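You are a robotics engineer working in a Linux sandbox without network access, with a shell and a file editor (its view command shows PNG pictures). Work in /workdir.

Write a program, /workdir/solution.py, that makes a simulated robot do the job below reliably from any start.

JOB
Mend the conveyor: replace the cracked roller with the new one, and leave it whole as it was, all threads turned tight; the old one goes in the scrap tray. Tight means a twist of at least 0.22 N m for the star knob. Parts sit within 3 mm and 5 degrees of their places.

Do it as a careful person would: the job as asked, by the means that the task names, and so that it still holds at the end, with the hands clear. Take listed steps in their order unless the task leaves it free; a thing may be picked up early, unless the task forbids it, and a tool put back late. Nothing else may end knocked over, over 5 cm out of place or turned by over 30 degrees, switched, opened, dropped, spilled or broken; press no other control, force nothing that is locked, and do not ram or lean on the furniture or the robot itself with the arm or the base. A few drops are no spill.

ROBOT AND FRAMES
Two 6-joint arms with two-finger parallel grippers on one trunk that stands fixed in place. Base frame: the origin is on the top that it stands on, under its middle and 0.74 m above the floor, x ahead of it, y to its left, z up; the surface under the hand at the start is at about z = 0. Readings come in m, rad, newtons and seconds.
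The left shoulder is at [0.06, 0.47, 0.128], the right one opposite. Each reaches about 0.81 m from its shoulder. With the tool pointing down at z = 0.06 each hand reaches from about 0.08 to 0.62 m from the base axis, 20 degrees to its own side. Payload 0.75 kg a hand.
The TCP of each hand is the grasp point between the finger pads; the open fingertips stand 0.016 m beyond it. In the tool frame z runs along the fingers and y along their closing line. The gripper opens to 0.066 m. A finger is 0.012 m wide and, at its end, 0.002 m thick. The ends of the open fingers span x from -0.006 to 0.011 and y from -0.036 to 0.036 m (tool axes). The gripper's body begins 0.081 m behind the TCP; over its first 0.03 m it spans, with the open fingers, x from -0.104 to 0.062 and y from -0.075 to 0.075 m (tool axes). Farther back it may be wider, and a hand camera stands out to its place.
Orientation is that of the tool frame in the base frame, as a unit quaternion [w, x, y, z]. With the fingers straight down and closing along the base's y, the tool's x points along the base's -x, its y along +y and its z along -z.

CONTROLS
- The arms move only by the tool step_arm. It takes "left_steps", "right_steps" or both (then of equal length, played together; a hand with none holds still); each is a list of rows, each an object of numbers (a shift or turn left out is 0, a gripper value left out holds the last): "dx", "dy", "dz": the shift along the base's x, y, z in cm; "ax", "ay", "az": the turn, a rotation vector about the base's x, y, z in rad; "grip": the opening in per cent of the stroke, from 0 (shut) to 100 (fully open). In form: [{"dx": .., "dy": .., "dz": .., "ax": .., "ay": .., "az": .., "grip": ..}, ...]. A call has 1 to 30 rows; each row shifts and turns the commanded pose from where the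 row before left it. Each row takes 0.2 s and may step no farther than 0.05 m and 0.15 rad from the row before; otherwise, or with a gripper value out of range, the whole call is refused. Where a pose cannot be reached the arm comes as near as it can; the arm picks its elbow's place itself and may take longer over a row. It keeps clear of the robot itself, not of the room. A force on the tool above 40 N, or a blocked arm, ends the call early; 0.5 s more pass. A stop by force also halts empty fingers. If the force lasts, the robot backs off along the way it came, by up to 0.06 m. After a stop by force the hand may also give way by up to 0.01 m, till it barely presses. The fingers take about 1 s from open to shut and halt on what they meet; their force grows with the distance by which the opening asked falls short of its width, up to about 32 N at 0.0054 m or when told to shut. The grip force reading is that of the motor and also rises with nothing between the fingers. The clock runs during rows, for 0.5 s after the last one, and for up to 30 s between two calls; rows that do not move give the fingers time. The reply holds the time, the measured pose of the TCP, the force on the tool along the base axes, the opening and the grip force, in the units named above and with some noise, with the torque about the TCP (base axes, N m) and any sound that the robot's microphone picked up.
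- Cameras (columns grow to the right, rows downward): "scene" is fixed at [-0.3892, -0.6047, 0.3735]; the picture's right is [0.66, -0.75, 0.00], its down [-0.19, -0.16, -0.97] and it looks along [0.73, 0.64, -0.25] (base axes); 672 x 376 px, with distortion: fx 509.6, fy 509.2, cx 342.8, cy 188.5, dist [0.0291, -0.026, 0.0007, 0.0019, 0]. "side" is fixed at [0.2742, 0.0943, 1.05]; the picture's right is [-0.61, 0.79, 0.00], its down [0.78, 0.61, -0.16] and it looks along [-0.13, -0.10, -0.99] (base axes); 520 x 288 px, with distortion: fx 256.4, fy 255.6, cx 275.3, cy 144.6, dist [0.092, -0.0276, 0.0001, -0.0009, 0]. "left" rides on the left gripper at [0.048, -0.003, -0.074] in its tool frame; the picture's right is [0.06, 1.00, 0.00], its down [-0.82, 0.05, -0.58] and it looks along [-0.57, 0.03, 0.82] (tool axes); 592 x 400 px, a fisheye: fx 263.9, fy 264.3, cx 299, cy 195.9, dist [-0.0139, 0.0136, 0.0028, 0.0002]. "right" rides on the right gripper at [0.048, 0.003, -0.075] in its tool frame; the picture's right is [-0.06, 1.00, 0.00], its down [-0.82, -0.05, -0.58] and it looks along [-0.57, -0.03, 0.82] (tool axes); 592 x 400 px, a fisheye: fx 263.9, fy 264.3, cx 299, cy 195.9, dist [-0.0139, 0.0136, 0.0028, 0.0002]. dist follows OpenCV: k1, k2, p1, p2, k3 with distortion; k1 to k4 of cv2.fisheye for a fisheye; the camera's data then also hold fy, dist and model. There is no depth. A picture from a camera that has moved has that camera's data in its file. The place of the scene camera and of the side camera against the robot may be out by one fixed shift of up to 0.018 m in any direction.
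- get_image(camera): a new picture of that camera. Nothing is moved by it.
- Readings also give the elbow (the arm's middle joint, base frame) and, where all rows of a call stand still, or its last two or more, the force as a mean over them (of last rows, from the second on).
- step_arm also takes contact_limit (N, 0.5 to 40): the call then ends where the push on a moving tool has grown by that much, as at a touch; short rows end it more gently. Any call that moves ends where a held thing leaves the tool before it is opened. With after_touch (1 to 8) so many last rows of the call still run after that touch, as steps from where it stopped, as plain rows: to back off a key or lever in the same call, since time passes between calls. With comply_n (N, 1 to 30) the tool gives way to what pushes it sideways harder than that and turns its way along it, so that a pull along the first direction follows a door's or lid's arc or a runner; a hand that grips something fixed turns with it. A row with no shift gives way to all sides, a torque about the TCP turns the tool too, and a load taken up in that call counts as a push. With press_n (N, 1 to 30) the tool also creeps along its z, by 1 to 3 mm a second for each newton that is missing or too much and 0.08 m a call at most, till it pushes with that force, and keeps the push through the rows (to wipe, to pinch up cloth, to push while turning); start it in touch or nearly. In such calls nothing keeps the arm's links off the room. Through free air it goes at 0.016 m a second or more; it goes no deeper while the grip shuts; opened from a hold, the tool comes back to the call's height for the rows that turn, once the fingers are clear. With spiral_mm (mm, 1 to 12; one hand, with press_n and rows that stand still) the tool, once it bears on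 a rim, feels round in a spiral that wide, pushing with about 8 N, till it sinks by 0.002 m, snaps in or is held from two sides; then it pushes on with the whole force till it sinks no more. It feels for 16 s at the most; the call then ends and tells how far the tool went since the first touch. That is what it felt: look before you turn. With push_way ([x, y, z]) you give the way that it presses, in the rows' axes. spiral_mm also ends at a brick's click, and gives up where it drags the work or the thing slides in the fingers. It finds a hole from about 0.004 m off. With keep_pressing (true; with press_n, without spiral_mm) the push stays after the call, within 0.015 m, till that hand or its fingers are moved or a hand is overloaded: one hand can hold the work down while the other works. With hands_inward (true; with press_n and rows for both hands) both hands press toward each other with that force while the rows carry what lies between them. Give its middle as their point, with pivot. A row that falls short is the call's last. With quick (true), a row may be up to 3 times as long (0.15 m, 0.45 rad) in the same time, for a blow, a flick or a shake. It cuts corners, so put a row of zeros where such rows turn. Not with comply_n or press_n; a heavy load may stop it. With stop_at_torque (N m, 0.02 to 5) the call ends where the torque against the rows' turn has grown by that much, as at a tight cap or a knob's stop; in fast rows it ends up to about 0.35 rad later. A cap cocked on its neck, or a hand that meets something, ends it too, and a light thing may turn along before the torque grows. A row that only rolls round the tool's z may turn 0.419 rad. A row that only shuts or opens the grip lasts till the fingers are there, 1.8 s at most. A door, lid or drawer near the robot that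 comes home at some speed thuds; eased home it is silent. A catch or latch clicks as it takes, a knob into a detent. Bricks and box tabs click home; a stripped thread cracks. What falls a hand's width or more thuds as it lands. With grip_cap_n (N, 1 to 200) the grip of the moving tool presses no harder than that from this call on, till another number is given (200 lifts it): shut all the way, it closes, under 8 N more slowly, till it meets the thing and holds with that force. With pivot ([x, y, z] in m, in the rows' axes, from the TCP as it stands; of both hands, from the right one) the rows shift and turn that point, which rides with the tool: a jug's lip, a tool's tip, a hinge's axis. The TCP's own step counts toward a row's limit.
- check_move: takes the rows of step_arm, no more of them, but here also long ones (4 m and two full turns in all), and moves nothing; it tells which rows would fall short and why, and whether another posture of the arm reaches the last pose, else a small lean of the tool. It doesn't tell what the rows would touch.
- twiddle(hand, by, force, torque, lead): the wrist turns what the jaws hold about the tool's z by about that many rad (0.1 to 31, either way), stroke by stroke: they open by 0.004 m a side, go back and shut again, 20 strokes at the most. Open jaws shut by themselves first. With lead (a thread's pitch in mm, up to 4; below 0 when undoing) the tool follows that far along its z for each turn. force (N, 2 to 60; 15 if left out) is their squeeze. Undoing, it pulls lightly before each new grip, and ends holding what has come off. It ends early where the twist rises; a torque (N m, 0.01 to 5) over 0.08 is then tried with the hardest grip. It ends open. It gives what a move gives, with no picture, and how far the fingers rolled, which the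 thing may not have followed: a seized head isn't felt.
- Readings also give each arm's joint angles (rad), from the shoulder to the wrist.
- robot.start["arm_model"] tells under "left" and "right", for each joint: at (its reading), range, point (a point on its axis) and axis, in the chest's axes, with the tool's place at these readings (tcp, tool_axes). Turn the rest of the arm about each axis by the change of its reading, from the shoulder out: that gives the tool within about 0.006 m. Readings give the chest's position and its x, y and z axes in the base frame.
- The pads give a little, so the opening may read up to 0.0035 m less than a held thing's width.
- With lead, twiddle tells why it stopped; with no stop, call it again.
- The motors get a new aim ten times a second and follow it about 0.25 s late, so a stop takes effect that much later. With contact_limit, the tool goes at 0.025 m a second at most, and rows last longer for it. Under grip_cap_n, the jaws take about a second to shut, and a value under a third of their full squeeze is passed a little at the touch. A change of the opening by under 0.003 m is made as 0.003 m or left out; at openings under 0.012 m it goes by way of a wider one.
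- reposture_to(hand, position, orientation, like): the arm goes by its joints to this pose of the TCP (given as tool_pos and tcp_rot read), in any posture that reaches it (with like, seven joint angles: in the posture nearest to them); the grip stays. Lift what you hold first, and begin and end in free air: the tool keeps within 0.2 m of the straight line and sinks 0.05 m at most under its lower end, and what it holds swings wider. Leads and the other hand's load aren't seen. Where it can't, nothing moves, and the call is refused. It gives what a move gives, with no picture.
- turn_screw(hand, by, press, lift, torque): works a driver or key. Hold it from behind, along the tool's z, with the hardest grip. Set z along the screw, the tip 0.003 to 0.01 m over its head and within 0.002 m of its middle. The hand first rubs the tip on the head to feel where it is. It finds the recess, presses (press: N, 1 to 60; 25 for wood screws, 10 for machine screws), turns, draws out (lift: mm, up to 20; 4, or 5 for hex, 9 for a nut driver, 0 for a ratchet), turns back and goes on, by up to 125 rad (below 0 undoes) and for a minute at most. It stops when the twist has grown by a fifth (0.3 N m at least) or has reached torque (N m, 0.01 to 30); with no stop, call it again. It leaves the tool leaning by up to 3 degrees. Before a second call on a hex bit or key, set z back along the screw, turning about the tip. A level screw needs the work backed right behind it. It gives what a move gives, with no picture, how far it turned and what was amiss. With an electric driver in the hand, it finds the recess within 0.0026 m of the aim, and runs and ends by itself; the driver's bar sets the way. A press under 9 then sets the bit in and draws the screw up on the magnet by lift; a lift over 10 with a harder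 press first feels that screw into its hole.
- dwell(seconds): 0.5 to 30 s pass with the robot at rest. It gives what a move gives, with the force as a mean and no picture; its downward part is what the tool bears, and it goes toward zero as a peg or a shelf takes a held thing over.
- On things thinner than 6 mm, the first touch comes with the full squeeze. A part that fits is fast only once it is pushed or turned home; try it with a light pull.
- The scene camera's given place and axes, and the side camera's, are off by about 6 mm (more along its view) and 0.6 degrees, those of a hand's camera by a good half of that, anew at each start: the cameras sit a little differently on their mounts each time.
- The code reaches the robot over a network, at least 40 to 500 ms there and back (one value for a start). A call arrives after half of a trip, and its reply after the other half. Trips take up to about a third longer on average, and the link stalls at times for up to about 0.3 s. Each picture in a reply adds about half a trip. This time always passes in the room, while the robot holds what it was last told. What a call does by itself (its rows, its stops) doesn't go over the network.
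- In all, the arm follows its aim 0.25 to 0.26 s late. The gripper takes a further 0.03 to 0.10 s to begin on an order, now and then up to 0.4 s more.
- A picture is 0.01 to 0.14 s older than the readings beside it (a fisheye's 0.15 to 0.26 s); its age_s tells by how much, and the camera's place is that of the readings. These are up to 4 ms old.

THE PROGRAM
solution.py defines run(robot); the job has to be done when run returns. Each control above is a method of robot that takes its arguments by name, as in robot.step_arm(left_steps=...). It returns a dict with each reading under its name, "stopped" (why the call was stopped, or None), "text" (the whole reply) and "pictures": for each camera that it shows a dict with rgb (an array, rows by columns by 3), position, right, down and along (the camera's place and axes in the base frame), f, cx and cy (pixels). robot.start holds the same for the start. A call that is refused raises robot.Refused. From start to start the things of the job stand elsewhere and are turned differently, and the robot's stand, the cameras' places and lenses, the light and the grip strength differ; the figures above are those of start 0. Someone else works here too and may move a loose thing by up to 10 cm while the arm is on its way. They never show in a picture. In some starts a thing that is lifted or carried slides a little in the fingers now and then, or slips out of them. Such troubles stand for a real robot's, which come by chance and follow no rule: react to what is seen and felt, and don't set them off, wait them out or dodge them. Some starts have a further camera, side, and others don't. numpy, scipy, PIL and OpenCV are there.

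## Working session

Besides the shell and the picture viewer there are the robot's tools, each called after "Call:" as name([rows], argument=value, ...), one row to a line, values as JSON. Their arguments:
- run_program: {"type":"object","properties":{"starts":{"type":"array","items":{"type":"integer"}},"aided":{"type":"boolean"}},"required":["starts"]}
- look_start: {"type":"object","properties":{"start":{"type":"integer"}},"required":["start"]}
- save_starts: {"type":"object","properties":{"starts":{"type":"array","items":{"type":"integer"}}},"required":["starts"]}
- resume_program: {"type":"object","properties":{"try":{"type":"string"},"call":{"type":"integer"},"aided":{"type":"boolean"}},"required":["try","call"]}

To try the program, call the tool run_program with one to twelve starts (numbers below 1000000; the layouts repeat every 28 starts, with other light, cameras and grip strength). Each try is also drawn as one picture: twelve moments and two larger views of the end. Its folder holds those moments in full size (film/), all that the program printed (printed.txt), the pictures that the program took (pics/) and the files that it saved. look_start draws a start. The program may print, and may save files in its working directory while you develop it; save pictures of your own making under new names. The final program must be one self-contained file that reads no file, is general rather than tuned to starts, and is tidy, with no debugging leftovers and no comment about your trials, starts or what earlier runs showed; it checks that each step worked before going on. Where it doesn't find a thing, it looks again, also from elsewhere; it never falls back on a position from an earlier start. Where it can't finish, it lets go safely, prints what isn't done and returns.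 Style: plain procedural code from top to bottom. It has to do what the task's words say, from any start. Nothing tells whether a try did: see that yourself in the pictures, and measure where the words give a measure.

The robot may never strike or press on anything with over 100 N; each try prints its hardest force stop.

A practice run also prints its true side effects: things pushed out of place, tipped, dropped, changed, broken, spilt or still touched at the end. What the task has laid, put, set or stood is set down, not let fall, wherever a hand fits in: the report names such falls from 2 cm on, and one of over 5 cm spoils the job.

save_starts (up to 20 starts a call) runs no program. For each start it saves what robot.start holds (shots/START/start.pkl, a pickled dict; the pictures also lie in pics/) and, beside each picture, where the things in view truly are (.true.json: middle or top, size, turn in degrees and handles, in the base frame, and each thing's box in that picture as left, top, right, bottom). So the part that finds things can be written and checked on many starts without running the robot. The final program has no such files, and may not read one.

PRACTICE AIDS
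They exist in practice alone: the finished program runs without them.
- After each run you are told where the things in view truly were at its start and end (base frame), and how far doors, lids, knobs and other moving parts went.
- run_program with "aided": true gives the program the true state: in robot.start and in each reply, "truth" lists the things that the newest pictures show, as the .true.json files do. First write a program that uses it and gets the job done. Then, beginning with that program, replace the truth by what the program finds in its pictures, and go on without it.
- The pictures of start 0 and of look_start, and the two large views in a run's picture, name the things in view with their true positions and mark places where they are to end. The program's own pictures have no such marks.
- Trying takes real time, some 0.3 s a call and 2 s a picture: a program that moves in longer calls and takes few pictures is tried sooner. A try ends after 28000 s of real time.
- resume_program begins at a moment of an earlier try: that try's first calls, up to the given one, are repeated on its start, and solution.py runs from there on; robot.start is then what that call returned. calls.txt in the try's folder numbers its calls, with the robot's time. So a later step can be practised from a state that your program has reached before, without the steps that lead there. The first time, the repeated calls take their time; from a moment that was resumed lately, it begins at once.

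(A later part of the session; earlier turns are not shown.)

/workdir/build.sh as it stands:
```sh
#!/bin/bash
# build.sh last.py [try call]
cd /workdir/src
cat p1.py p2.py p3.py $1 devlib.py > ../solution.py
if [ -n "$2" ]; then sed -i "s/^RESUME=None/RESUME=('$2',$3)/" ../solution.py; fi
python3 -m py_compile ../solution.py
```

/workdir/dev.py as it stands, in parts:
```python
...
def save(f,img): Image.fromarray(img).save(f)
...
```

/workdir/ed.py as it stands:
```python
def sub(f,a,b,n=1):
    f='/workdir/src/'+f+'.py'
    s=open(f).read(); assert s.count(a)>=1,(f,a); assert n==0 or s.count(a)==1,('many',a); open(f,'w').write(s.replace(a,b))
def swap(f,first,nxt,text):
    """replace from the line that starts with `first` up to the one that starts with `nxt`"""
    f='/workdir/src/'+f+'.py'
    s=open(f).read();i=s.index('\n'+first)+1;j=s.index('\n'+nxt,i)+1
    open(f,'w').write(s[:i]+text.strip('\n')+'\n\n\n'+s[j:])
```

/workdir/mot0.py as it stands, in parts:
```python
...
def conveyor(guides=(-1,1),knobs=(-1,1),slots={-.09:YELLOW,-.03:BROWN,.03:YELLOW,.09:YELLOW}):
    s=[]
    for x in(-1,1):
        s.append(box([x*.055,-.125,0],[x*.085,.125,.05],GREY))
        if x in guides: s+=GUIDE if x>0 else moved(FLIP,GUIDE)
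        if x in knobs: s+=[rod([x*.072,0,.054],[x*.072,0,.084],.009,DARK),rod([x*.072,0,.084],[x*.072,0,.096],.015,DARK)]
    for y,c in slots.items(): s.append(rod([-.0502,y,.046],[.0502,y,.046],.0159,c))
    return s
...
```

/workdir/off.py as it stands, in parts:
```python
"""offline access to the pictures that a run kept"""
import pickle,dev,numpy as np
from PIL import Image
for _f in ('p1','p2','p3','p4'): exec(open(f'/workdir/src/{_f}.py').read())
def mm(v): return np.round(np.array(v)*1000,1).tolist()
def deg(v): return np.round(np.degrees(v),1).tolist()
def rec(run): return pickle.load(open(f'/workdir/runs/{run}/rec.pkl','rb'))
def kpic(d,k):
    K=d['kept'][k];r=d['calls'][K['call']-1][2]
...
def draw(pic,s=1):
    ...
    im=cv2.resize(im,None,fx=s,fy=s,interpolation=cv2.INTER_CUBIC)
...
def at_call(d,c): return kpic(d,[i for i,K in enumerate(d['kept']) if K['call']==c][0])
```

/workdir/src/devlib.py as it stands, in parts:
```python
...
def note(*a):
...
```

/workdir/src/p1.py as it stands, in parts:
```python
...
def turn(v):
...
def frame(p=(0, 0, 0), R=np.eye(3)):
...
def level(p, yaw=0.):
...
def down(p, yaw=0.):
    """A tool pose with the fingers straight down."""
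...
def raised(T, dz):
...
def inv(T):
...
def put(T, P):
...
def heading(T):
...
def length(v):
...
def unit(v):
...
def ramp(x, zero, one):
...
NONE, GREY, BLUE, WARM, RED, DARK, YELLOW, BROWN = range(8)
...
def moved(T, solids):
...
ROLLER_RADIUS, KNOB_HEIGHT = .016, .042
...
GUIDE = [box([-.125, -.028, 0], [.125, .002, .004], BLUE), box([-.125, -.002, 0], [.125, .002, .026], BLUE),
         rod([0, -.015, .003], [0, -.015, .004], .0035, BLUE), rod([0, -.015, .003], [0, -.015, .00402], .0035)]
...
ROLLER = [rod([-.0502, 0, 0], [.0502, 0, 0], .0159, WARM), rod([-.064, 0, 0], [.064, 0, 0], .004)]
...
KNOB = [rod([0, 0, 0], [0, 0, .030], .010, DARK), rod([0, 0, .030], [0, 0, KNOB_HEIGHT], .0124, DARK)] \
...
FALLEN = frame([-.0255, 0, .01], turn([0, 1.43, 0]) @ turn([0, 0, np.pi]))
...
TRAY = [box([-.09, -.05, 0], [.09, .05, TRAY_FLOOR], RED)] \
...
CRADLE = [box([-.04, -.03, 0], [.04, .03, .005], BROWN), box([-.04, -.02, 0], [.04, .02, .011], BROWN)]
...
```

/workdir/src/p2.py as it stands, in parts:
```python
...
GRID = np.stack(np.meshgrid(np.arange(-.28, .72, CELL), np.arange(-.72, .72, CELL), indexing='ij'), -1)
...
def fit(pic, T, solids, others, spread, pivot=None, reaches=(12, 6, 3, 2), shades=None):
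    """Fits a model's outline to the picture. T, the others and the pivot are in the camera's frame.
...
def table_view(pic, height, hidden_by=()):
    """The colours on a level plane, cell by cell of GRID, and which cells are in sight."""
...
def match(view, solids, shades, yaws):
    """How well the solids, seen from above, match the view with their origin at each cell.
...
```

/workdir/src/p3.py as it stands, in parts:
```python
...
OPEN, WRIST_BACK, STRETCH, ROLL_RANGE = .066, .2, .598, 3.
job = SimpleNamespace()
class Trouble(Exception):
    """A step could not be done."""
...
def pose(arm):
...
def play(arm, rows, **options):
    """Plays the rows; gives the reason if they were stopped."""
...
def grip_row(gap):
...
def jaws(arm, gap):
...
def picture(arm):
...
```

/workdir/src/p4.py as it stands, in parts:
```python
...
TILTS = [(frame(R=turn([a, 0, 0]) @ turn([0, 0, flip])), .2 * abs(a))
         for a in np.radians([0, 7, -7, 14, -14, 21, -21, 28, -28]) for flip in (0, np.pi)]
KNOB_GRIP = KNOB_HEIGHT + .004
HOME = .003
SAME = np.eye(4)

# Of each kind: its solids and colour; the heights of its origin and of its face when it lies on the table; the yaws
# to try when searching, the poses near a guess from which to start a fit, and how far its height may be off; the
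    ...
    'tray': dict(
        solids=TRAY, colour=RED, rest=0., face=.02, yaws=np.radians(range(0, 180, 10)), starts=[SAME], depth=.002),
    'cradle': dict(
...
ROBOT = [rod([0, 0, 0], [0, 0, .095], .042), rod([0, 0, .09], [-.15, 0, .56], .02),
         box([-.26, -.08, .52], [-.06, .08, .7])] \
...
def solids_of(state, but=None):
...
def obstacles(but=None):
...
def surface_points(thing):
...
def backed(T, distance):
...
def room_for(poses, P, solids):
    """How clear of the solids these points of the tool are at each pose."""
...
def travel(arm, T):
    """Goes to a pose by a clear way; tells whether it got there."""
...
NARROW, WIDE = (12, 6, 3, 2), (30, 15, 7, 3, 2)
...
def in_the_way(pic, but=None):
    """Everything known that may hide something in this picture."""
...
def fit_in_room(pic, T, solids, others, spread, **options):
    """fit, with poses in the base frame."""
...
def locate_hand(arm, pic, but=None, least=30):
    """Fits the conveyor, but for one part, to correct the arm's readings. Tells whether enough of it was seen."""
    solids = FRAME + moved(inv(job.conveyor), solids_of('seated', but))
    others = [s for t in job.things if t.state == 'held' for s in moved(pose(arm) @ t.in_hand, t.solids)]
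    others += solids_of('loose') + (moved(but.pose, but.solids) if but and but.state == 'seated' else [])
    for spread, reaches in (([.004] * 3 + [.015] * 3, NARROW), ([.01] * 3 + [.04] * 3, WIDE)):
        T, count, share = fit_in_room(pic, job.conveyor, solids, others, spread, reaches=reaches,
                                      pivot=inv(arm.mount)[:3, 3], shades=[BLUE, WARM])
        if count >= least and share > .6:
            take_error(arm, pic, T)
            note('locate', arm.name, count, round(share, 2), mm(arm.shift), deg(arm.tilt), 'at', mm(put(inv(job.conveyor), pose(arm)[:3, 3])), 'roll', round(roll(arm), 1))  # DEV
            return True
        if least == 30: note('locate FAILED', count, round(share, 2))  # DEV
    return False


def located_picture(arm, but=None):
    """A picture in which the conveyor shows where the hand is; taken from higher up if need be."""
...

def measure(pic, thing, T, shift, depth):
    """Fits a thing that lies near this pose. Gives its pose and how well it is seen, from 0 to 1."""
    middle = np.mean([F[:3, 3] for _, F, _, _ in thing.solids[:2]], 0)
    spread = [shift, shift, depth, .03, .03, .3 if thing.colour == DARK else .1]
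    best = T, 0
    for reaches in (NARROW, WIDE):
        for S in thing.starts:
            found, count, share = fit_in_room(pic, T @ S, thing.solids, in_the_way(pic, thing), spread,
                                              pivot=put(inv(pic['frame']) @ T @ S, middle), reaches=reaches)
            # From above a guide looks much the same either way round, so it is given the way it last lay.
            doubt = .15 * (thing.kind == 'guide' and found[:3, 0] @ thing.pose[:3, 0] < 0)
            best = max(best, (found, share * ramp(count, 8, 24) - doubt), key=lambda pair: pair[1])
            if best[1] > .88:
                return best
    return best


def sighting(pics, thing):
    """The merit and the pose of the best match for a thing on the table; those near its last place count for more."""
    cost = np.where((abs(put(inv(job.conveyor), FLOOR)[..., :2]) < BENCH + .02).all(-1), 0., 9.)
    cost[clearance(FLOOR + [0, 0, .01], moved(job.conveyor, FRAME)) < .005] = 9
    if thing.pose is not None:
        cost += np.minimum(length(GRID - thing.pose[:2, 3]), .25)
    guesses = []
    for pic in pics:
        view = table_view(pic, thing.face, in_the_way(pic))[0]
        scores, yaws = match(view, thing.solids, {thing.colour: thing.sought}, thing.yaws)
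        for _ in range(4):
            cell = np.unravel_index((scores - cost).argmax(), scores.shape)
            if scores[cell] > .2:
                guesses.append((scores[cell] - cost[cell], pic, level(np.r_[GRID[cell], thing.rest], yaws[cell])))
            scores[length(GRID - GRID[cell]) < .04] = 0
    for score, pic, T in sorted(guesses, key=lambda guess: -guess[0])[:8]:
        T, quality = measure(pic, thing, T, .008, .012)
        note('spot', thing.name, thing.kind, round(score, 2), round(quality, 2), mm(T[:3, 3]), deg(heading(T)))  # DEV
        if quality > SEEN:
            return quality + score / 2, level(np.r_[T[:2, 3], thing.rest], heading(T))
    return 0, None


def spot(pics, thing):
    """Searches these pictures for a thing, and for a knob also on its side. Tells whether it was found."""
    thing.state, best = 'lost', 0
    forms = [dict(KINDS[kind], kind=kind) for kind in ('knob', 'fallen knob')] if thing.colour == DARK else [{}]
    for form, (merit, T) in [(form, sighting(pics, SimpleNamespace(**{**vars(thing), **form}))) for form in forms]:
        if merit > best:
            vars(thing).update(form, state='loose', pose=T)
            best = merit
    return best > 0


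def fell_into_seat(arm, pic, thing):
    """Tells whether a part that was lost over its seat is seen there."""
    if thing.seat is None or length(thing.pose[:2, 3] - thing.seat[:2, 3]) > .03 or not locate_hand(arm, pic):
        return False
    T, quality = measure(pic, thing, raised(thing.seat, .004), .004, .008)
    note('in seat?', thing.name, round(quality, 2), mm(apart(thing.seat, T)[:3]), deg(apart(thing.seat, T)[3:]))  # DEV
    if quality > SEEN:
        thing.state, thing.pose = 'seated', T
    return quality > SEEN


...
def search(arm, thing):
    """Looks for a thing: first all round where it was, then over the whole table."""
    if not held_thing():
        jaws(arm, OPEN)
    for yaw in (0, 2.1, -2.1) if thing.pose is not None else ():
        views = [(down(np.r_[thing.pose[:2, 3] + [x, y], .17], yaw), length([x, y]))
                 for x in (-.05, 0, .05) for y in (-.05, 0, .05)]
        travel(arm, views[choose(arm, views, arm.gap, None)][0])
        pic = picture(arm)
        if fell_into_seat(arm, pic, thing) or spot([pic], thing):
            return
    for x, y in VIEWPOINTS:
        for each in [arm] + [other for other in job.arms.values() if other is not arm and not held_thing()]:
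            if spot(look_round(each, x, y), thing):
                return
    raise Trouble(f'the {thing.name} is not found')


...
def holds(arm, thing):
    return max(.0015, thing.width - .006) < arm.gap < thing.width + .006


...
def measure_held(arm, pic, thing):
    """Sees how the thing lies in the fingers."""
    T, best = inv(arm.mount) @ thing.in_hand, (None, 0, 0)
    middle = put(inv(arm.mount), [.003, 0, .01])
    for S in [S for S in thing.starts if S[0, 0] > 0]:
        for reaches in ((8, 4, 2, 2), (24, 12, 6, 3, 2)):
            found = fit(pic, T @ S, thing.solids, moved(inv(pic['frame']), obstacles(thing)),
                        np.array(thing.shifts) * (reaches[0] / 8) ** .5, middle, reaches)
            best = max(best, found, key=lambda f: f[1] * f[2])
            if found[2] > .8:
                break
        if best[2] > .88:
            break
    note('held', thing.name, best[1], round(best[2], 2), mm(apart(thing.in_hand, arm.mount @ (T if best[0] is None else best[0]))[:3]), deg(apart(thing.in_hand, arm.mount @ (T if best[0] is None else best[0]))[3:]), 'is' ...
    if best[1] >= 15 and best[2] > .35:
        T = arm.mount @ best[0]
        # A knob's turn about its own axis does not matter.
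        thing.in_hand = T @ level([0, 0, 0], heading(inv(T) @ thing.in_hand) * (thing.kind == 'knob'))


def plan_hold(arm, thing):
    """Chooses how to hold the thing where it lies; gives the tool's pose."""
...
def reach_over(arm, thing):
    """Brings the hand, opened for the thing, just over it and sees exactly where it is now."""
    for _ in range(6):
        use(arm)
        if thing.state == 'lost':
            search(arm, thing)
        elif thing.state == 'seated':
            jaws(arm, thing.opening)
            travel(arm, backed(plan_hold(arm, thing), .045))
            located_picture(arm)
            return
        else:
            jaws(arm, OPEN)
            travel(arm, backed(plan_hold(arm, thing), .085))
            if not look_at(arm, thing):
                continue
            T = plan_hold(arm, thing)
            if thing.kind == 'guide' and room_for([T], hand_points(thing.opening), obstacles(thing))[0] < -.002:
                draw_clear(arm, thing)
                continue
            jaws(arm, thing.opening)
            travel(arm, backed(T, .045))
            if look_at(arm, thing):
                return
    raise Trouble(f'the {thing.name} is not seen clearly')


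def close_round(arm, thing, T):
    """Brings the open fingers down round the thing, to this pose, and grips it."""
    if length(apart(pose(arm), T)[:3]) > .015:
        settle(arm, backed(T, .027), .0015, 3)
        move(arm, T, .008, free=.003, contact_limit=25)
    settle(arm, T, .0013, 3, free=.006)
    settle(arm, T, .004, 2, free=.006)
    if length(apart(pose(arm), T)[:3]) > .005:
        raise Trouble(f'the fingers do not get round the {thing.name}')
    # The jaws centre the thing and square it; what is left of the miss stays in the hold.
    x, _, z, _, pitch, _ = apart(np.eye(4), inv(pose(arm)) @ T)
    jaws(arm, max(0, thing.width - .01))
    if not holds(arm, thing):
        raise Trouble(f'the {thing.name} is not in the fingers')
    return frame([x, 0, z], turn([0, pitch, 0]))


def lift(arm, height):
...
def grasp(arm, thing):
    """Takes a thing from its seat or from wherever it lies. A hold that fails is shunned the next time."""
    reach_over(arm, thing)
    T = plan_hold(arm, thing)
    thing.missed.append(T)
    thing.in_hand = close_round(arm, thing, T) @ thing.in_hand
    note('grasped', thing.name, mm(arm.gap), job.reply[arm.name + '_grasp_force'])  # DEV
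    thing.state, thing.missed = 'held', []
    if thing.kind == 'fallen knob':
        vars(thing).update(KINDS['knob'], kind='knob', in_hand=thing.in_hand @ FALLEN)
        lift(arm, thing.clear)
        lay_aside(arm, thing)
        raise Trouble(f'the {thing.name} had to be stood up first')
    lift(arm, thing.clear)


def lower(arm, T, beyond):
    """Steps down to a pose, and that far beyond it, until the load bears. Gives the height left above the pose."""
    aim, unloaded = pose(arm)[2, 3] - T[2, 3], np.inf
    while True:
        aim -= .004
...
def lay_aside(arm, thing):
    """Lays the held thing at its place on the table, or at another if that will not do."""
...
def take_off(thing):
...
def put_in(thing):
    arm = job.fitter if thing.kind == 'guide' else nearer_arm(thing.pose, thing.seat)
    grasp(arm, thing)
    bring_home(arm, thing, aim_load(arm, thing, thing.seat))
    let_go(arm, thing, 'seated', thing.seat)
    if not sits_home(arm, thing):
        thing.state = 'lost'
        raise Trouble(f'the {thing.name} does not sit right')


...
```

View /workdir/v/m.png

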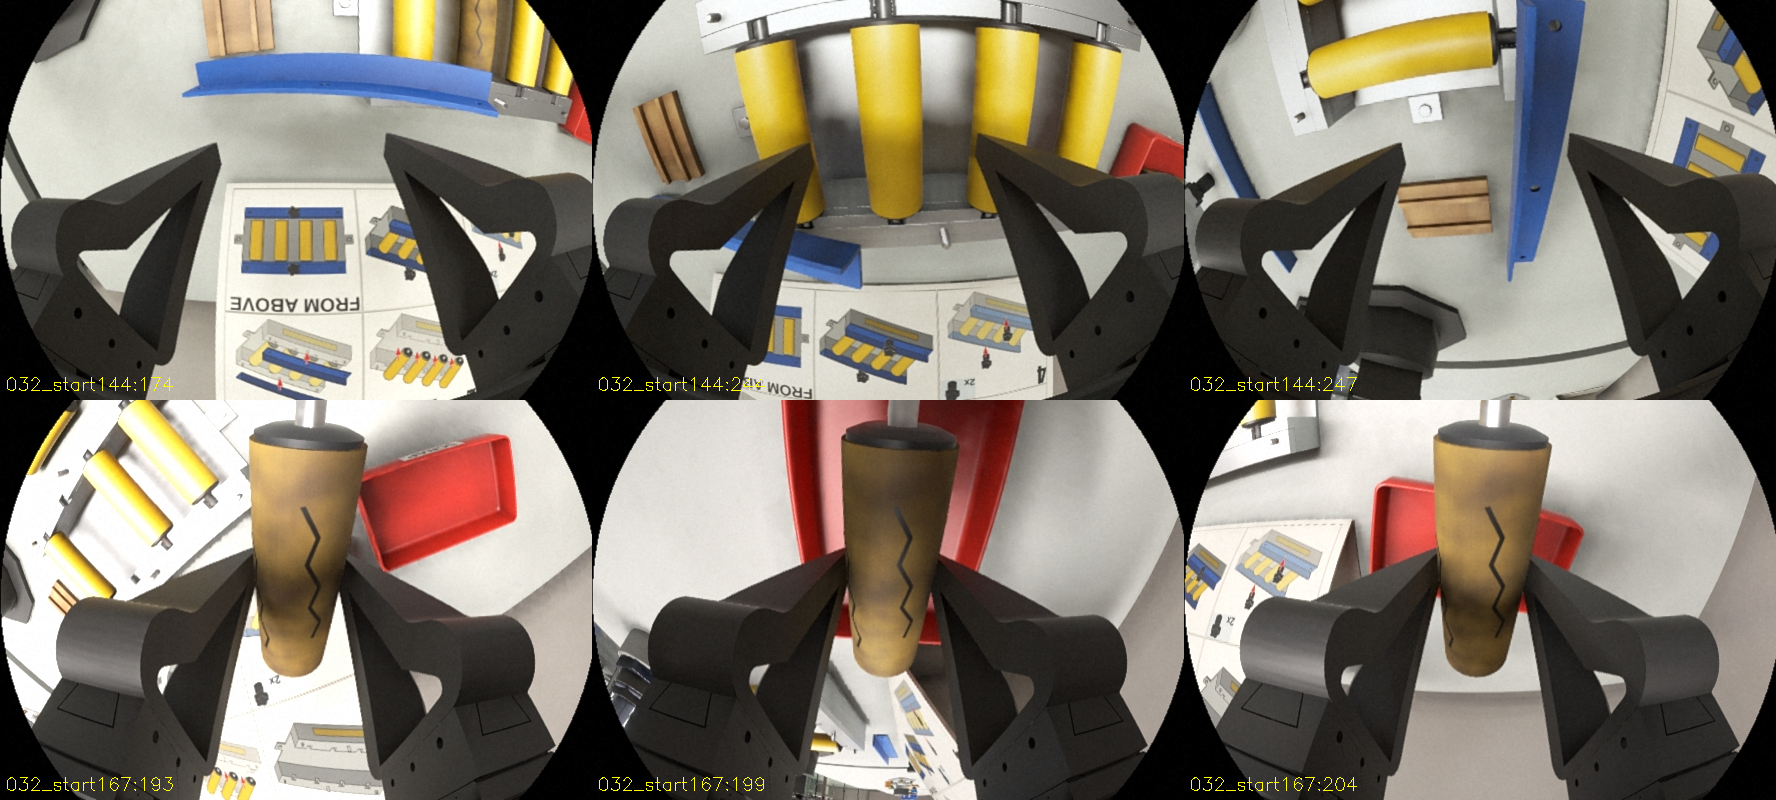

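```bash
cd /workdir && cat > t28.py <<'EOF'
exec(open('off.py').read())
import sys,time
def lying(roll,pitch,flip):
    T=frame(R=turn([0,pitch,0])@turn([0,0,flip])@turn([roll,0,0]))@frame([0,.01,-.01])
    P=put(T,[[x,y,z] for x in (-.125,.125) for y,z in ((.002,0),(-.028,0),(.002,.026))])
    return raised(T,-P[:,2].min())
ims=[]
for run,c in (('032_start144',174),('032_start144',247),('032_start144',250),('031_start5',135),('031_start5',138)):
    d=rec(run);pic=at_call(d,c)
    res=[];t=time.time()
    for h in (.008,.05):
        view=table_view(pic,h)[0]
        scores,yaws=match(view,GUIDE,{BLUE:BLUE},np.radians(range(0,180,5)))
        near=np.array([.25,-.21] if '144' in run else [.05,-.15])
        scores[length(GRID-near)>.1]=0
        cell=np.unravel_index(scores.argmax(),scores.shape);G=level(np.r_[GRID[cell],0],yaws[cell])@frame([0,-.013,0])
        print(run,c,h,round(scores[cell],2),mm(G[:2,3]),deg(yaws[cell]))
        for roll,pitch in [(r,p) for r in (-.35,0,.35) for p in (-.3,.3)]+[(0,0),(-1.57,0),(-2.43,0)]:
            for flip in (0,np.pi):
                S=lying(roll,pitch,flip)
                T,n,sh=fit_in_room(pic,G@S,GUIDE,[],[.02,.02,.01,.15,.15,.1],pivot=put(inv(pic['frame'])@G@S,[0,-.01,.01]),reaches=(30,15,7,3,2))
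                P=put(T,[[x,y,z] for x in (-.125,.125) for y,z in ((.002,0),(-.028,0),(.002,.026))])
                y=unit(np.cross([0,0,1],T[:3,0]));up=np.cross(T[:3,0],y)
                res.append((round(sh,2),n,h,roll,pitch,round(flip),mm(put(T,[0,-.013,.013])),deg([np.arctan2(-T[:3,2]@y,T[:3,2]@up),-np.arcsin(T[2,0]),heading(T)]),mm(P[:,2].min()),draw(pic)))
    res.sort(key=lambda r:-r[0]*min(r[1],60))
    print(round(time.time()-t,1))
    for r in res[:5]: print('   ',*r[:-1])
    ims.append(res[0][-1])
d=rec('032_start167');pic=at_call(d,199);K=pic['K']
T,n,sh=fit_in_room(pic,level([.4155,.1434,0],np.radians(79.6)),TRAY,moved(pic['frame']@inv(K['mount'])@frame([.002,0,.0075])@np.diag([-1,1,-1,1]),ROLLER),[.006,.006,.002,.03,.03,.1]);print(n,sh);ims.append(draw(pic))
Image.fromarray(np.vstack([np.hstack(ims[i:i+3]) for i in range(0,len(ims),3)])).save('v/m.png')
EOF
python3 t28.py
```

```text
032_start144 174 0.008 0.8 [237.0, -169.1] 85.0
032_start144 174 0.05 0.89 [233.0, -149.1] 85.0
3.6
    1.0 203 0.008 -1.57 0 0 [229.7, -177.7, 55.2] [-87.3, -18.1, 89.7] 1.5
    1.0 203 0.05 -1.57 0 0 [229.7, -177.4, 55.2] [-87.2, -17.9, 89.7] 1.8
    0.89 188 0.008 -0.35 -0.3 3 [230.0, -177.4, 53.6] [4.9, 18.5, -90.2] 0.4
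    0.89 188 0.008 0 -0.3 3 [229.9, -177.7, 53.9] [5.2, 18.7, -90.2] 0.3
    0.89 188 0.008 0 0.3 3 [229.9, -176.8, 53.8] [4.8, 18.0, -90.3] 1.7
032_start144 247 0.008 0.85 [257.0, -201.1] 85.0
032_start144 247 0.05 0.66 [249.0, -181.1] 85.0
3.4
    0.97 228 0.05 -2.43 0 0 [241.5, -197.9, 44.9] [-155.5, -18.3, 87.9] -11.5
    0.96 297 0.008 -1.57 0 3 [244.5, -196.0, 68.3] [-85.5, 18.3, -92.1] 13.8
    0.93 278 0.008 0 -0.3 0 [248.1, -221.8, 42.4] [-0.9, -18.0, 87.8] -8.8
    0.93 281 0.008 0 0 0 [248.1, -225.4, 40.5] [-1.5, -18.4, 87.9] -11.6
    0.93 279 0.05 -0.35 -0.3 0 [248.1, -219.6, 43.3] [-1.1, -17.8, 87.7] -7.6
032_start144 250 0.008 0.83 [257.0, -137.1] 85.0
032_start144 250 0.05 0.72 [253.0, -156.0] 90.0
3.5
    0.93 165 0.05 -2.43 0 0 [244.0, -219.5, 41.7] [-155.5, -15.7, 87.8] -9.6
    0.89 196 0.05 -0.35 0.3 0 [251.4, -197.6, 36.6] [-9.9, -15.3, 87.7] -11.3
    0.87 133 0.05 -1.57 0 3 [251.7, -193.3, 34.5] [-70.3, 15.5, -92.2] -16.8
    0.85 142 0.008 0 0 0 [252.8, -182.1, 23.3] [-19.7, -15.8, 87.8] -27.4
    0.85 140 0.05 0 0 0 [252.5, -185.9, 25.7] [-17.5, -15.9, 87.8] -24.7
031_start5 135 0.008 0.86 [41.0, -149.1] 85.0
031_start5 135 0.05 0.66 [45.0, -149.1] 85.0
3.8
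    0.83 192 0.008 -2.43 0 0 [39.6, -149.4, 3.1] [-139.4, -1.8, 85.2] -20.3
    0.83 192 0.05 -2.43 0 0 [39.5, -149.7, 3.4] [-139.5, -2.0, 85.2] -20.7
    0.75 174 0.008 0 0 0 [45.2, -139.8, 20.6] [-0.9, 7.2, 85.4] -8.2
    0.75 174 0.05 0 0 0 [45.2, -139.6, 20.6] [-0.8, 7.3, 85.4] -8.4
    0.72 297 0.008 0 -0.3 3 [45.0, -155.2, 50.6] [-1.3, 13.0, -95.0] 9.4
031_start5 138 0.008 0.66 [45.0, -137.1] 85.0
031_start5 138 0.05 0.47 [45.0, -157.1] 85.0
3.2
    0.94 134 0.05 -2.43 0 0 [38.8, -185.1, 41.0] [-151.2, 0.2, 84.6] 22.0
    0.91 131 0.05 -2.43 0 3 [48.0, -186.0, 43.8] [-153.8, -0.2, -95.4] 25.0
    0.8 137 0.05 0.35 0.3 0 [47.7, -179.4, 56.1] [18.7, 1.1, 84.7] 36.5
    0.78 150 0.008 -0.35 0.3 0 [46.8, -154.5, 32.9] [-3.1, 1.3, 84.6] 16.3
    0.78 104 0.008 -1.57 0 0 [44.4, -154.3, 32.1] [-72.4, 0.6, 84.6] 12.5
30 0.44776119402985076
```

View /workdir/v/m.png

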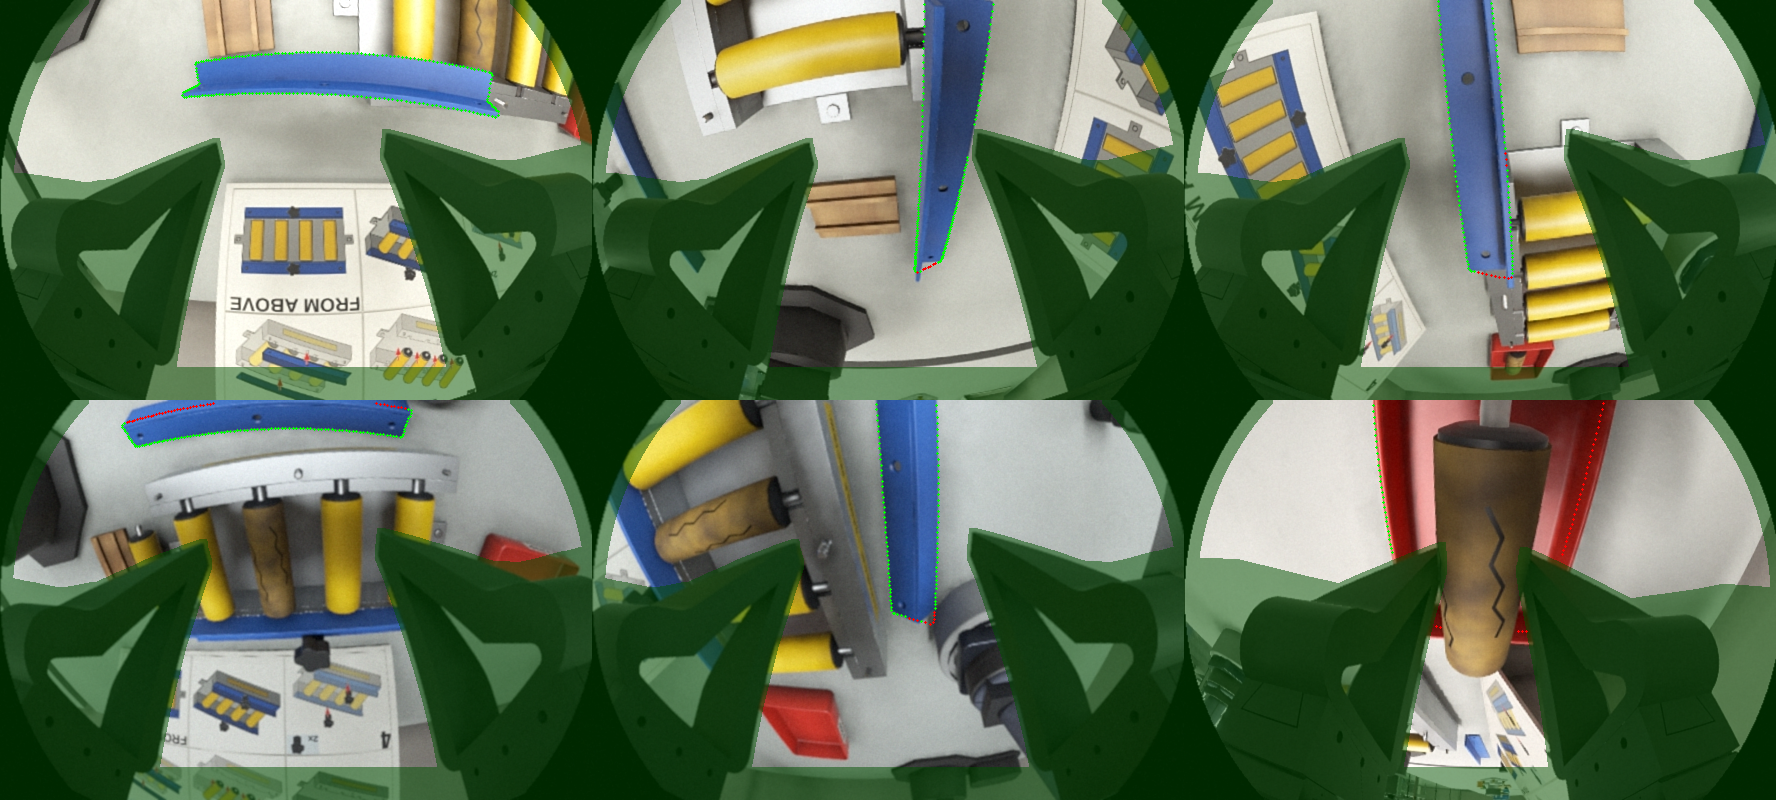

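```bash
cd /workdir && cat > t29.py <<'EOF'
exec(open('off.py').read())
import glob,re,os
from multiprocessing import Pool
def one(r):
    run=os.path.basename(r);d=rec(run);out=[]
    L=open(r+'/o.txt').read().split('\n')
    tray=None
    for i,l in enumerate(L):
        if 'look scrap tray' in l and 'held cracked' in L[i-1]+L[i-2]:
            c=int(l.split()[0]);pic=at_call(d,c);K=pic['K']
            tool=pic['frame']@inv(K['mount'])
            y=heading(tool);T0=level([*tool[:2,3],0],y)
            h=re.search(r'is \[(.*)\]',[x for x in L[i-2:i] if 'held cracked' in x][0]).group(1)
            others=moved(frame(put(tool,np.array(eval(h))/1000))@level([0,0,0],y),ROLLER)
            row=[run,c,l.split()[5],l.split('[')[1].split(']')[0]]
            for dep in (.002,.004,.008):
                b=(None,0)
                for reaches in (NARROW,WIDE):
                    T,n,sh=fit_in_room(pic,T0,TRAY,others,[.006,.006,dep,.03,.03,.1],pivot=put(inv(pic['frame'])@T0,[0,0,.01]),reaches=reaches)
                    b=max(b,(T,sh),key=lambda p:p[1])
                row+=['|',round(b[1],2),mm(put(inv(T0),b[0][:3,3])) if b[0] is not None else None]
            return row
with Pool(8) as p:
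    for r in p.map(one,sorted(glob.glob('runs/032_*')+glob.glob('runs/028_*'))):
        if r: print(*r)
EOF
python3 t29.py
```

```text
028_start112 218 1.0 -5.3, -2.8, 1.6 | 1.0 [2.1, -4.5, -0.2] | 1.0 [2.1, -4.5, -0.2] | 1.0 [2.2, -4.5, -0.2]
028_start113 200 1.0 0.2, -4.9, 5.6 | 1.0 [-0.0, 2.0, 1.9] | 1.0 [-0.0, 2.0, 1.9] | 1.0 [-0.0, 2.0, 1.9]
028_start120 194 1.0 -3.4, -4.2, 2.8 | 1.0 [3.6, -2.9, 3.2] | 1.0 [3.9, -2.9, 3.3] | 1.0 [3.9, -2.9, 3.3]
028_start121 192 0.97 4.4, -1.8, -1.1 | 0.98 [3.3, 4.1, -4.9] | 0.98 [3.0, 4.1, -5.0] | 0.98 [2.9, 4.1, -5.1]
028_start122 210 1.0 -1.2, -0.9, -5.6 | 0.99 [0.3, -3.7, -2.4] | 1.0 [0.2, -3.7, -2.5] | 1.0 [0.1, -3.7, -2.5]
028_start124 223 0.99 0.2, 0.7, 2.0 | 0.97 [0.1, 1.6, 0.5] | 0.97 [0.2, 1.6, 0.5] | 0.97 [0.2, 1.6, 0.5]
028_start125 194 1.0 -4.6, -4.1, 1.7 | 1.0 [-6.5, 4.4, -0.8] | 1.0 [-6.6, 4.4, -0.8] | 1.0 [-6.7, 4.4, -0.8]
028_start128 202 0.98 -4.4, -4.4, 1.0 | 1.0 [-6.1, 3.3, -1.4] | 1.0 [-6.4, 3.4, -1.4] | 1.0 [-6.5, 3.4, -1.4]
028_start130 198 0.98 3.1, -3.1, 2.8 | 1.0 [-4.7, -1.5, 0.2] | 1.0 [-4.7, -1.5, 0.2] | 1.0 [-4.7, -1.5, 0.2]
028_start132 207 1.0 2.1, -1.8, 4.0 | 1.0 [3.1, 2.4, 0.5] | 1.0 [3.2, 2.4, 0.5] | 1.0 [3.4, 2.4, 0.6]
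028_start134 199 1.0 -4.8, -3.0, 2.0 | 0.98 [-1.2, 5.0, -0.2] | 0.98 [-1.2, 5.0, -0.2] | 0.98 [-1.2, 5.0, -0.2]
028_start137 206 1.0 0.9, 0.5, 0.7 | 1.0 [0.0, 0.8, 0.7] | 1.0 [0.0, 0.8, 0.8] | 1.0 [0.0, 0.8, 0.8]
032_start144 200 1.0 1.7, -3.9, 1.4 | 1.0 [-2.8, -1.1, -0.7] | 1.0 [-2.7, -1.1, -0.7] | 1.0 [-2.8, -1.1, -0.7]
032_start146 205 0.97 8.3, -2.2, 3.2 | 0.97 [-2.9, 8.1, 1.4] | 0.97 [-2.7, 8.1, 1.5] | 0.97 [-2.7, 8.1, 1.5]
032_start150 211 0.97 2.1, -3.4, 0.5 | 0.97 [-4.0, -0.9, 0.5] | 0.97 [-3.9, -0.9, 0.5] | 0.97 [-3.9, -0.9, 0.5]
032_start152 209 1.0 1.9, -2.7, 1.3 | 0.95 [-0.0, 1.4, -2.3] | 0.95 [-0.0, 1.4, -2.4] | 0.95 [-0.0, 1.4, -2.4]
032_start154 192 1.0 1.6, -6.8, 3.4 | 1.0 [6.3, -2.5, 0.0] | 1.0 [6.3, -2.5, -0.0] | 1.0 [6.3, -2.5, -0.0]
032_start156 195 0.98 -3.4, -2.8, 1.2 | 0.98 [-2.9, 3.6, 1.3] | 0.97 [-2.2, 3.6, 1.4] | 0.98 [-2.2, 3.6, 1.4]
032_start157 205 1.0 -0.7, -6.6, 3.4 | 1.0 [6.9, -0.3, 3.3] | 1.0 [7.3, -0.3, 3.4] | 1.0 [7.4, -0.3, 3.5]
032_start159 204 0.89 -2.2, -0.7, 1.3 | 0.89 [1.0, -2.4, -2.4] | 1.0 [7.5, -2.2, -2.4] | 1.0 [7.6, -2.3, -2.4]
032_start160 199 1.0 1.4, -2.3, 3.5 | 1.0 [1.0, -1.1, 1.8] | 1.0 [1.2, -1.1, 1.9] | 1.0 [1.3, -1.1, 2.0]
032_start162 200 0.94 -4.0, -4.5, 3.5 | 0.94 [-1.1, 6.6, 1.1] | 0.97 [-0.9, 6.6, 1.2] | 0.97 [-0.8, 6.6, 1.3]
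032_start163 206 0.88 1.5, -4.4, 3.6 | 0.97 [-2.0, 2.4, 1.5] | 0.97 [-1.7, 2.4, 1.6] | 0.97 [-1.7, 2.4, 1.6]
032_start167 199 0.51 -1.7, -0.1, 3.8 | 0.47 [-0.0, 2.4, 0.1] | 0.92 [0.2, -1.3, 8.8] | 0.95 [-4.9, -1.2, 9.1]
```

```bash
cd /workdir && python3 - <<'EOF'
from ed import *
sub('p4',"starts=[SAME], depth=.002),","starts=[SAME], depth=.008),")
EOF
cat > t30.py <<'EOF'
exec(open('off.py').read())
import glob,re,os
for r in sorted(glob.glob('runs/0[1-3]*')):
    if not os.path.exists(r+'/o.txt'): continue
    L=open(r+'/o.txt').read().split('\n')
    for i,l in enumerate(L):
        if 'has left the fingers' in l and not any('INJECT' in x for x in L[max(0,i-3):i]):
            step=[x for x in L[:i] if '=====' in x][-1].split('=====')[1]
            tr=[x for x in L[:i] if ' travel ' in x][-1]
            st=[x for x in L[i-3:i] if 'STOP' in x]
            sp=[x for x in L[i:] if ' spot ' in x][:1]
            print(os.path.basename(r),step,'|',tr.split('travel')[1][:90],'|',st[-1].split('STOP')[1][:20] if st else '', '|',sp[0].split('spot')[1] if sp else '')
EOF
python3 t30.py
```

```text
019_start41  put_in near guide |  right room 21.9 [[162.6, -102.8, 113.5], [163.8, -101.8, 72.5]] |  stopped in row 6 (r |  near guide 0.93 1.0 [162.3, -114.9, -0.4] -91.3
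023_start66  take_off near knob |  right room 28.8 [[208.5, -70.8, 150.0], [151.5, 0.9, 150.0]] |  stopped in row 28 ( |  near knob 0.51 0 [168.0, 20.0, 0.0] 0.0
023_start66  put_in near guide |  right room 20.2 [[164.4, -155.8, 105.0], [224.1, -59.5, 119.3]] |  stopped in row 4 (r |  near guide 0.92 1.0 [167.4, -167.4, -0.0] -86.1
028_start113  put_in far guide |  right cost 0.2 [[71.8, -163.7, 105.0], [333.9, -112.9, 119.9]] |  stopped in row 4 (r |  far guide guide 0.86 1.0 [58.7, -177.1, -1.9] 90.7
028_start121  put_in near guide |  right cost 0.2 [[206.8, -157.8, 105.0], [266.0, -58.7, 120.8]] |  stopped in row 4 (r |  near guide guide 0.94 1.0 [212.9, -168.3, -1.1] -84.6
028_start122  put_in near guide |  right cost 0.2 [[169.3, -158.5, 105.0], [225.1, -59.4, 121.7]] |  stopped in row 5 (r |  near guide guide 0.84 0.98 [178.9, -131.6, -1.7] -92.3
031_start5  put_in near guide |  right cost 0.3 [[36.2, -191.1, 90.0], [111.9, -108.7, 119.1]] |  stopped in row 6 (r |  near guide guide 0.78 0.81 [60.4, -143.0, -8.5] -94.9
032_start144  take_off far guide |  right cost 0.3 [[233.8, -11.3, 120.0], [256.0, -320.3, 120.0]] |  stopped in row 8 (r |  far guide guide 0.6 0.73 [220.8, -142.9, 13.4] 88.4
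032_start146  put_in far guide |  left cost 0.5 [[-38.6, 198.5, 135.0], [239.6, 14.0, 135.0]] |  stopped in row 5 (l |  far guide guide 0.87 0.97 [-41.4, 211.5, -1.9] 91.5
```

```bash
cd /workdir && python3 - <<'EOF'
from ed import *
s=open('src/p4.py').read()
i=s.index('# Of each kind:');j=s.index('ROBOT = ')
s=s[:i]+'''# Of each kind of thing:
#   solids, colour   its model
#   rest, face       the heights of its origin and of its face when it lies on the table
#   yaws             the headings to try when searching
#   starts           the poses near a guess from which a fit is begun, each with a doubt
#   depth, tilt      how far a guess may be off in height and in tilt
#   turns, holds     the turns that leave it the same and the ways to hold it, each with a cost
#   gaps, opening    the least and the greatest gap of the jaws that hold it, and their opening to take it
#   shifts           how far it may move in them, along and about its axes
#   rim, clear       the heights over its seat at which it bears on the rim and at which it is clear
KINDS = {
    'knob': dict(
        solids=KNOB, colour=DARK, rest=0., face=.036, yaws=[0.],
        starts=[(level([0, 0, 0], a), 0) for a in np.radians([0, 36, 18, 54])], depth=.008, tilt=.03,
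        turns=[(level([0, 0, 0], a), 0) for a in np.arange(5) * 2 * np.pi / 5],
        holds=[(down([0, 0, KNOB_GRIP], -1.03), 0)], gaps=(.0245, .0365), opening=.046,
        shifts=[.002, .002, .002, .025, .025, .3], rim=.006, clear=.019),
    'fallen knob': dict(
        solids=moved(FALLEN, KNOB), face=.015, yaws=np.radians(range(0, 360, 20)),
        starts=[(SAME, 0), (level([0, 0, 0], np.pi), 0)], turns=[(SAME, 0)],
        holds=[(frame([.01, 0, .0165], turn([0, b, 0])) @ down([0, 0, .008], a), 0)
               for a in (0, np.pi) for b in (.65, .5)]),
    'guide': dict(
        solids=GUIDE, colour=BLUE, rest=0., face=.008, yaws=np.radians(range(0, 180, 5)),
        starts=[(frame([x, 0, 0]) @ S, .12 * (x != 0)) for x in (0, -.02, .02, -.04, .04, -.06, .06) for S in ENDWISE],
        depth=.0003, tilt=.03, turns=[(SAME, 0)],
        holds=[(down([0, 0, .029], a) @ frame([-.012, 0, 0]), 0) for a in (0, np.pi)], gaps=(.0015, .0094),
        opening=.022, shifts=[.004, .0003, .003, .003, .04, .01], rim=.016, clear=.021),
    # One end of it lies on something. It is taken across its whole width, as it may also have rolled.
    'leaning guide': dict(
        face=.03, depth=.01, tilt=.15, gaps=(.0015, .045), opening=.06,
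        starts=[(frame([0, 0, .125 * abs(b)], turn([0, b, 0])) @ S, .1) for b in (-.3, .3, -.15, .15) for S in ENDWISE],
        holds=[(down([x, -.012, .012], a), .1 * abs(x)) for x in (0, -.02, .02, -.04, .04) for a in (0, np.pi)]),
    'roller': dict(
        solids=ROLLER, colour=WARM, rest=ROLLER_RADIUS, face=.02, yaws=np.radians(range(0, 180, 10)),
        starts=[(SAME, 0)], depth=.008, tilt=.03, turns=TILTS,
        holds=[(down([x, 0, .008]), 4 * abs(x)) for x in (0, -.015, .015)], gaps=(.025, .037), opening=.041,
        shifts=[.005, .0015, .003, 1e-4, .06, .03], rim=.008, clear=.024),
    'tray': dict(
        solids=TRAY, colour=RED, rest=0., face=.02, yaws=np.radians(range(0, 180, 10)),
        starts=[(SAME, 0)], depth=.008, tilt=.03),
    'cradle': dict(
        solids=CRADLE, colour=BROWN, rest=0., face=.008, yaws=np.radians(range(0, 180, 15)),
        starts=[(SAME, 0)], tilt=.03),
}
# The kinds that a dropped part of each colour may be found as.
FORMS = {DARK: ('knob', 'fallen knob'), BLUE: ('guide', 'leaning guide')}

'''+s[j:]
open('src/p4.py','w').write(s)
sub('p4','SAME = np.eye(4)\n','SAME = np.eye(4)\nENDWISE = (SAME, level([0, -.026, 0], np.pi))\n')
swap('p4','def measure(','def sighting','''
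def measure(pic, thing, T, shift, depth):
    """Fits a thing that lies near this pose. Gives its pose and how well it is seen, from 0 to 1."""
    middle = np.mean([F[:3, 3] for _, F, _, _ in thing.solids[:2]], 0)
    spread = [shift, shift, depth, thing.tilt, thing.tilt, .3 if thing.colour == DARK else .1]
    best = T, 0
    for reaches in (NARROW, WIDE):
        for S, doubt in thing.starts:
            found, count, share = fit_in_room(pic, T @ S, thing.solids, in_the_way(pic, thing), spread,
                                              pivot=put(inv(pic['frame']) @ T @ S, middle), reaches=reaches)
            # From above a guide looks much the same either way round, so the way it last lay is preferred.
            doubt += .15 * (thing.colour == BLUE and found[:3, 0] @ thing.pose[:3, 0] < 0)
            best = max(best, (found, share * ramp(count, 8, 24) - doubt), key=lambda pair: pair[1])
            if best[1] > .85:
                return best
    return best


def resting(thing, T):
    """The pose of a thing that rests on the table and is seen at this one."""
    if thing.kind != 'leaning guide':
        return level(np.r_[T[:2, 3], thing.rest], heading(T))
    middle = np.array([0, -.01, .01])
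    return level(put(T, middle), heading(T)) @ frame(R=turn([0, -np.arcsin(T[2, 0]), 0])) @ frame(-middle)
''')
sub('p4',"return quality + score / 2, level(np.r_[T[:2, 3], thing.rest], heading(T))","return quality + score / 2, resting(thing, T)")
sub('p4','''    """Searches these pictures for a thing, and for a knob also on its side. Tells whether it was found."""''','''    """Searches these pictures for a thing in each of its forms. Tells whether it was found."""''')
sub('p4',"""    forms = [dict(KINDS[kind], kind=kind) for kind in ('knob', 'fallen knob')] if thing.colour == DARK else [{}]
""","""    forms = [dict(KINDS[kind], kind=kind) for kind in FORMS.get(thing.colour, ())] or [{}]
""")
sub('p4','''def fell_into_seat(arm, pic, thing):''','''def fell_into_seat(pic, thing):''')
sub('p4',''' > .03 or not locate_hand(arm, pic):
        return False''',''' > .03:
        return False''')
sub('p4','''        if fell_into_seat(arm, pic, thing) or spot([pic], thing):''','''        if (locate_hand(arm, pic, least=100) and fell_into_seat(pic, thing)) or spot([pic], thing):''')
sub('p4','return max(.0015, thing.width - .006) < arm.gap < thing.width + .006','return thing.gaps[0] < arm.gap < thing.gaps[1]')
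sub('p4','jaws(arm, max(0, thing.width - .01))','jaws(arm, max(0, thing.gaps[0] - .004))')
sub('p4','''    for S in [S for S in thing.starts if S[0, 0] > 0]:
        for reaches in ((8, 4, 2, 2), (24, 12, 6, 3, 2)):
            found = fit(pic, T @ S, thing.solids, moved(inv(pic['frame']), obstacles(thing)),
                        np.array(thing.shifts) * (reaches[0] / 8) ** .5, middle, reaches)
            best = max(best, found, key=lambda f: f[1] * f[2])
            if found[2] > .8:
                break
        if best[2] > .88:
            break
''','''    for S, doubt in [start for start in thing.starts if start[0][0, 0] > 0]:
        if doubt and best[2] > .7:
            break
        for reaches in ((8, 4, 2, 2), (24, 12, 6, 3, 2)):
            found, count, share = fit(pic, T @ S, thing.solids, moved(inv(pic['frame']), obstacles(thing)),
                                      np.array(thing.shifts) * (reaches[0] / 8) ** .5, middle, reaches)
            best = max(best, (found, count, share - 2 * doubt), key=lambda f: f[1] * f[2])
            if share > .8:
                break
''')
sub('p4','''            located_picture(arm)
            return
        else:
            jaws(arm, OPEN)
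''','''            located_picture(arm)
            return
        elif thing.kind == 'leaning guide':
            jaws(arm, thing.opening)
            travel(arm, backed(plan_hold(arm, thing), .07))
            locate_hand(arm, picture(arm), least=100)
            thing.state = 'lost'
            return
        else:
            jaws(arm, OPEN)
''')
sub('p4','''        raise Trouble(f'the {thing.name} had to be stood up first')
''','''        raise Trouble(f'the {thing.name} had to be stood up first')
    if thing.kind == 'leaning guide':
        vars(thing).update(kind='guide', starts=[])
        lift(arm, thing.clear)
        lay_aside(arm, thing)
        thing.state = 'lost'
        raise Trouble(f'the {thing.name} had to be laid flat first')
''')
sub('p4','''    if thing.state == 'seated':
        (unscrew''','''    if thing.state == 'seated' or thing.kind == 'leaning guide':
        (unscrew''')
sub('p4',"arm = job.fitter if thing.kind == 'guide' else","arm = job.fitter if thing.colour == BLUE else")
EOF
grep -n "width" src/p4.py
cat > src/x7.py <<'EOF'
# fault injection: drop the far guide off the conveyor's end, several times
def inject(thing,k):
    arm=job.fitter
    rs=np.random.RandomState(int(abs(job.conveyor[:2,3].sum())*1e6)%100000+k)
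    for _ in range(200):
        target=job.conveyor@level([rs.uniform(-.08,.08),arm.side*(.125+rs.uniform(.005,.09)),rs.uniform(.075,.095)],np.pi/2+rs.uniform(-.35,.35))
        if room_for([raised(target,-target[2,3]+.002)],surface_points(thing),solids_of('loose',thing)+ROBOT)[0]>.015: break
    travel(arm,target@inv(thing.in_hand));note('INJECT drop',mm(put(inv(job.conveyor),target[:3,3])),deg(heading(target)))
    play(arm,[grip_row(.012)])
    thing.state,thing.pose='lost',pose(arm)@thing.in_hand
def again(k):
    def step(t):
        if k not in _done:
            grasp(job.fitter,t);_done.append(k);inject(t,k)
        take_off(t)
    return step
_done=[]
_plan_job=plan_job
def plan_job():
    s=_plan_job();g=s[3][1]
    return [s[1]]+[(again(k),g) for k in range(3)]+[(put_in,g)]
EOF
./build.sh "p4.py x7.py"
```

```text
39:    # One end of it lies on something. It is taken across its whole width, as it may also have rolled.
```

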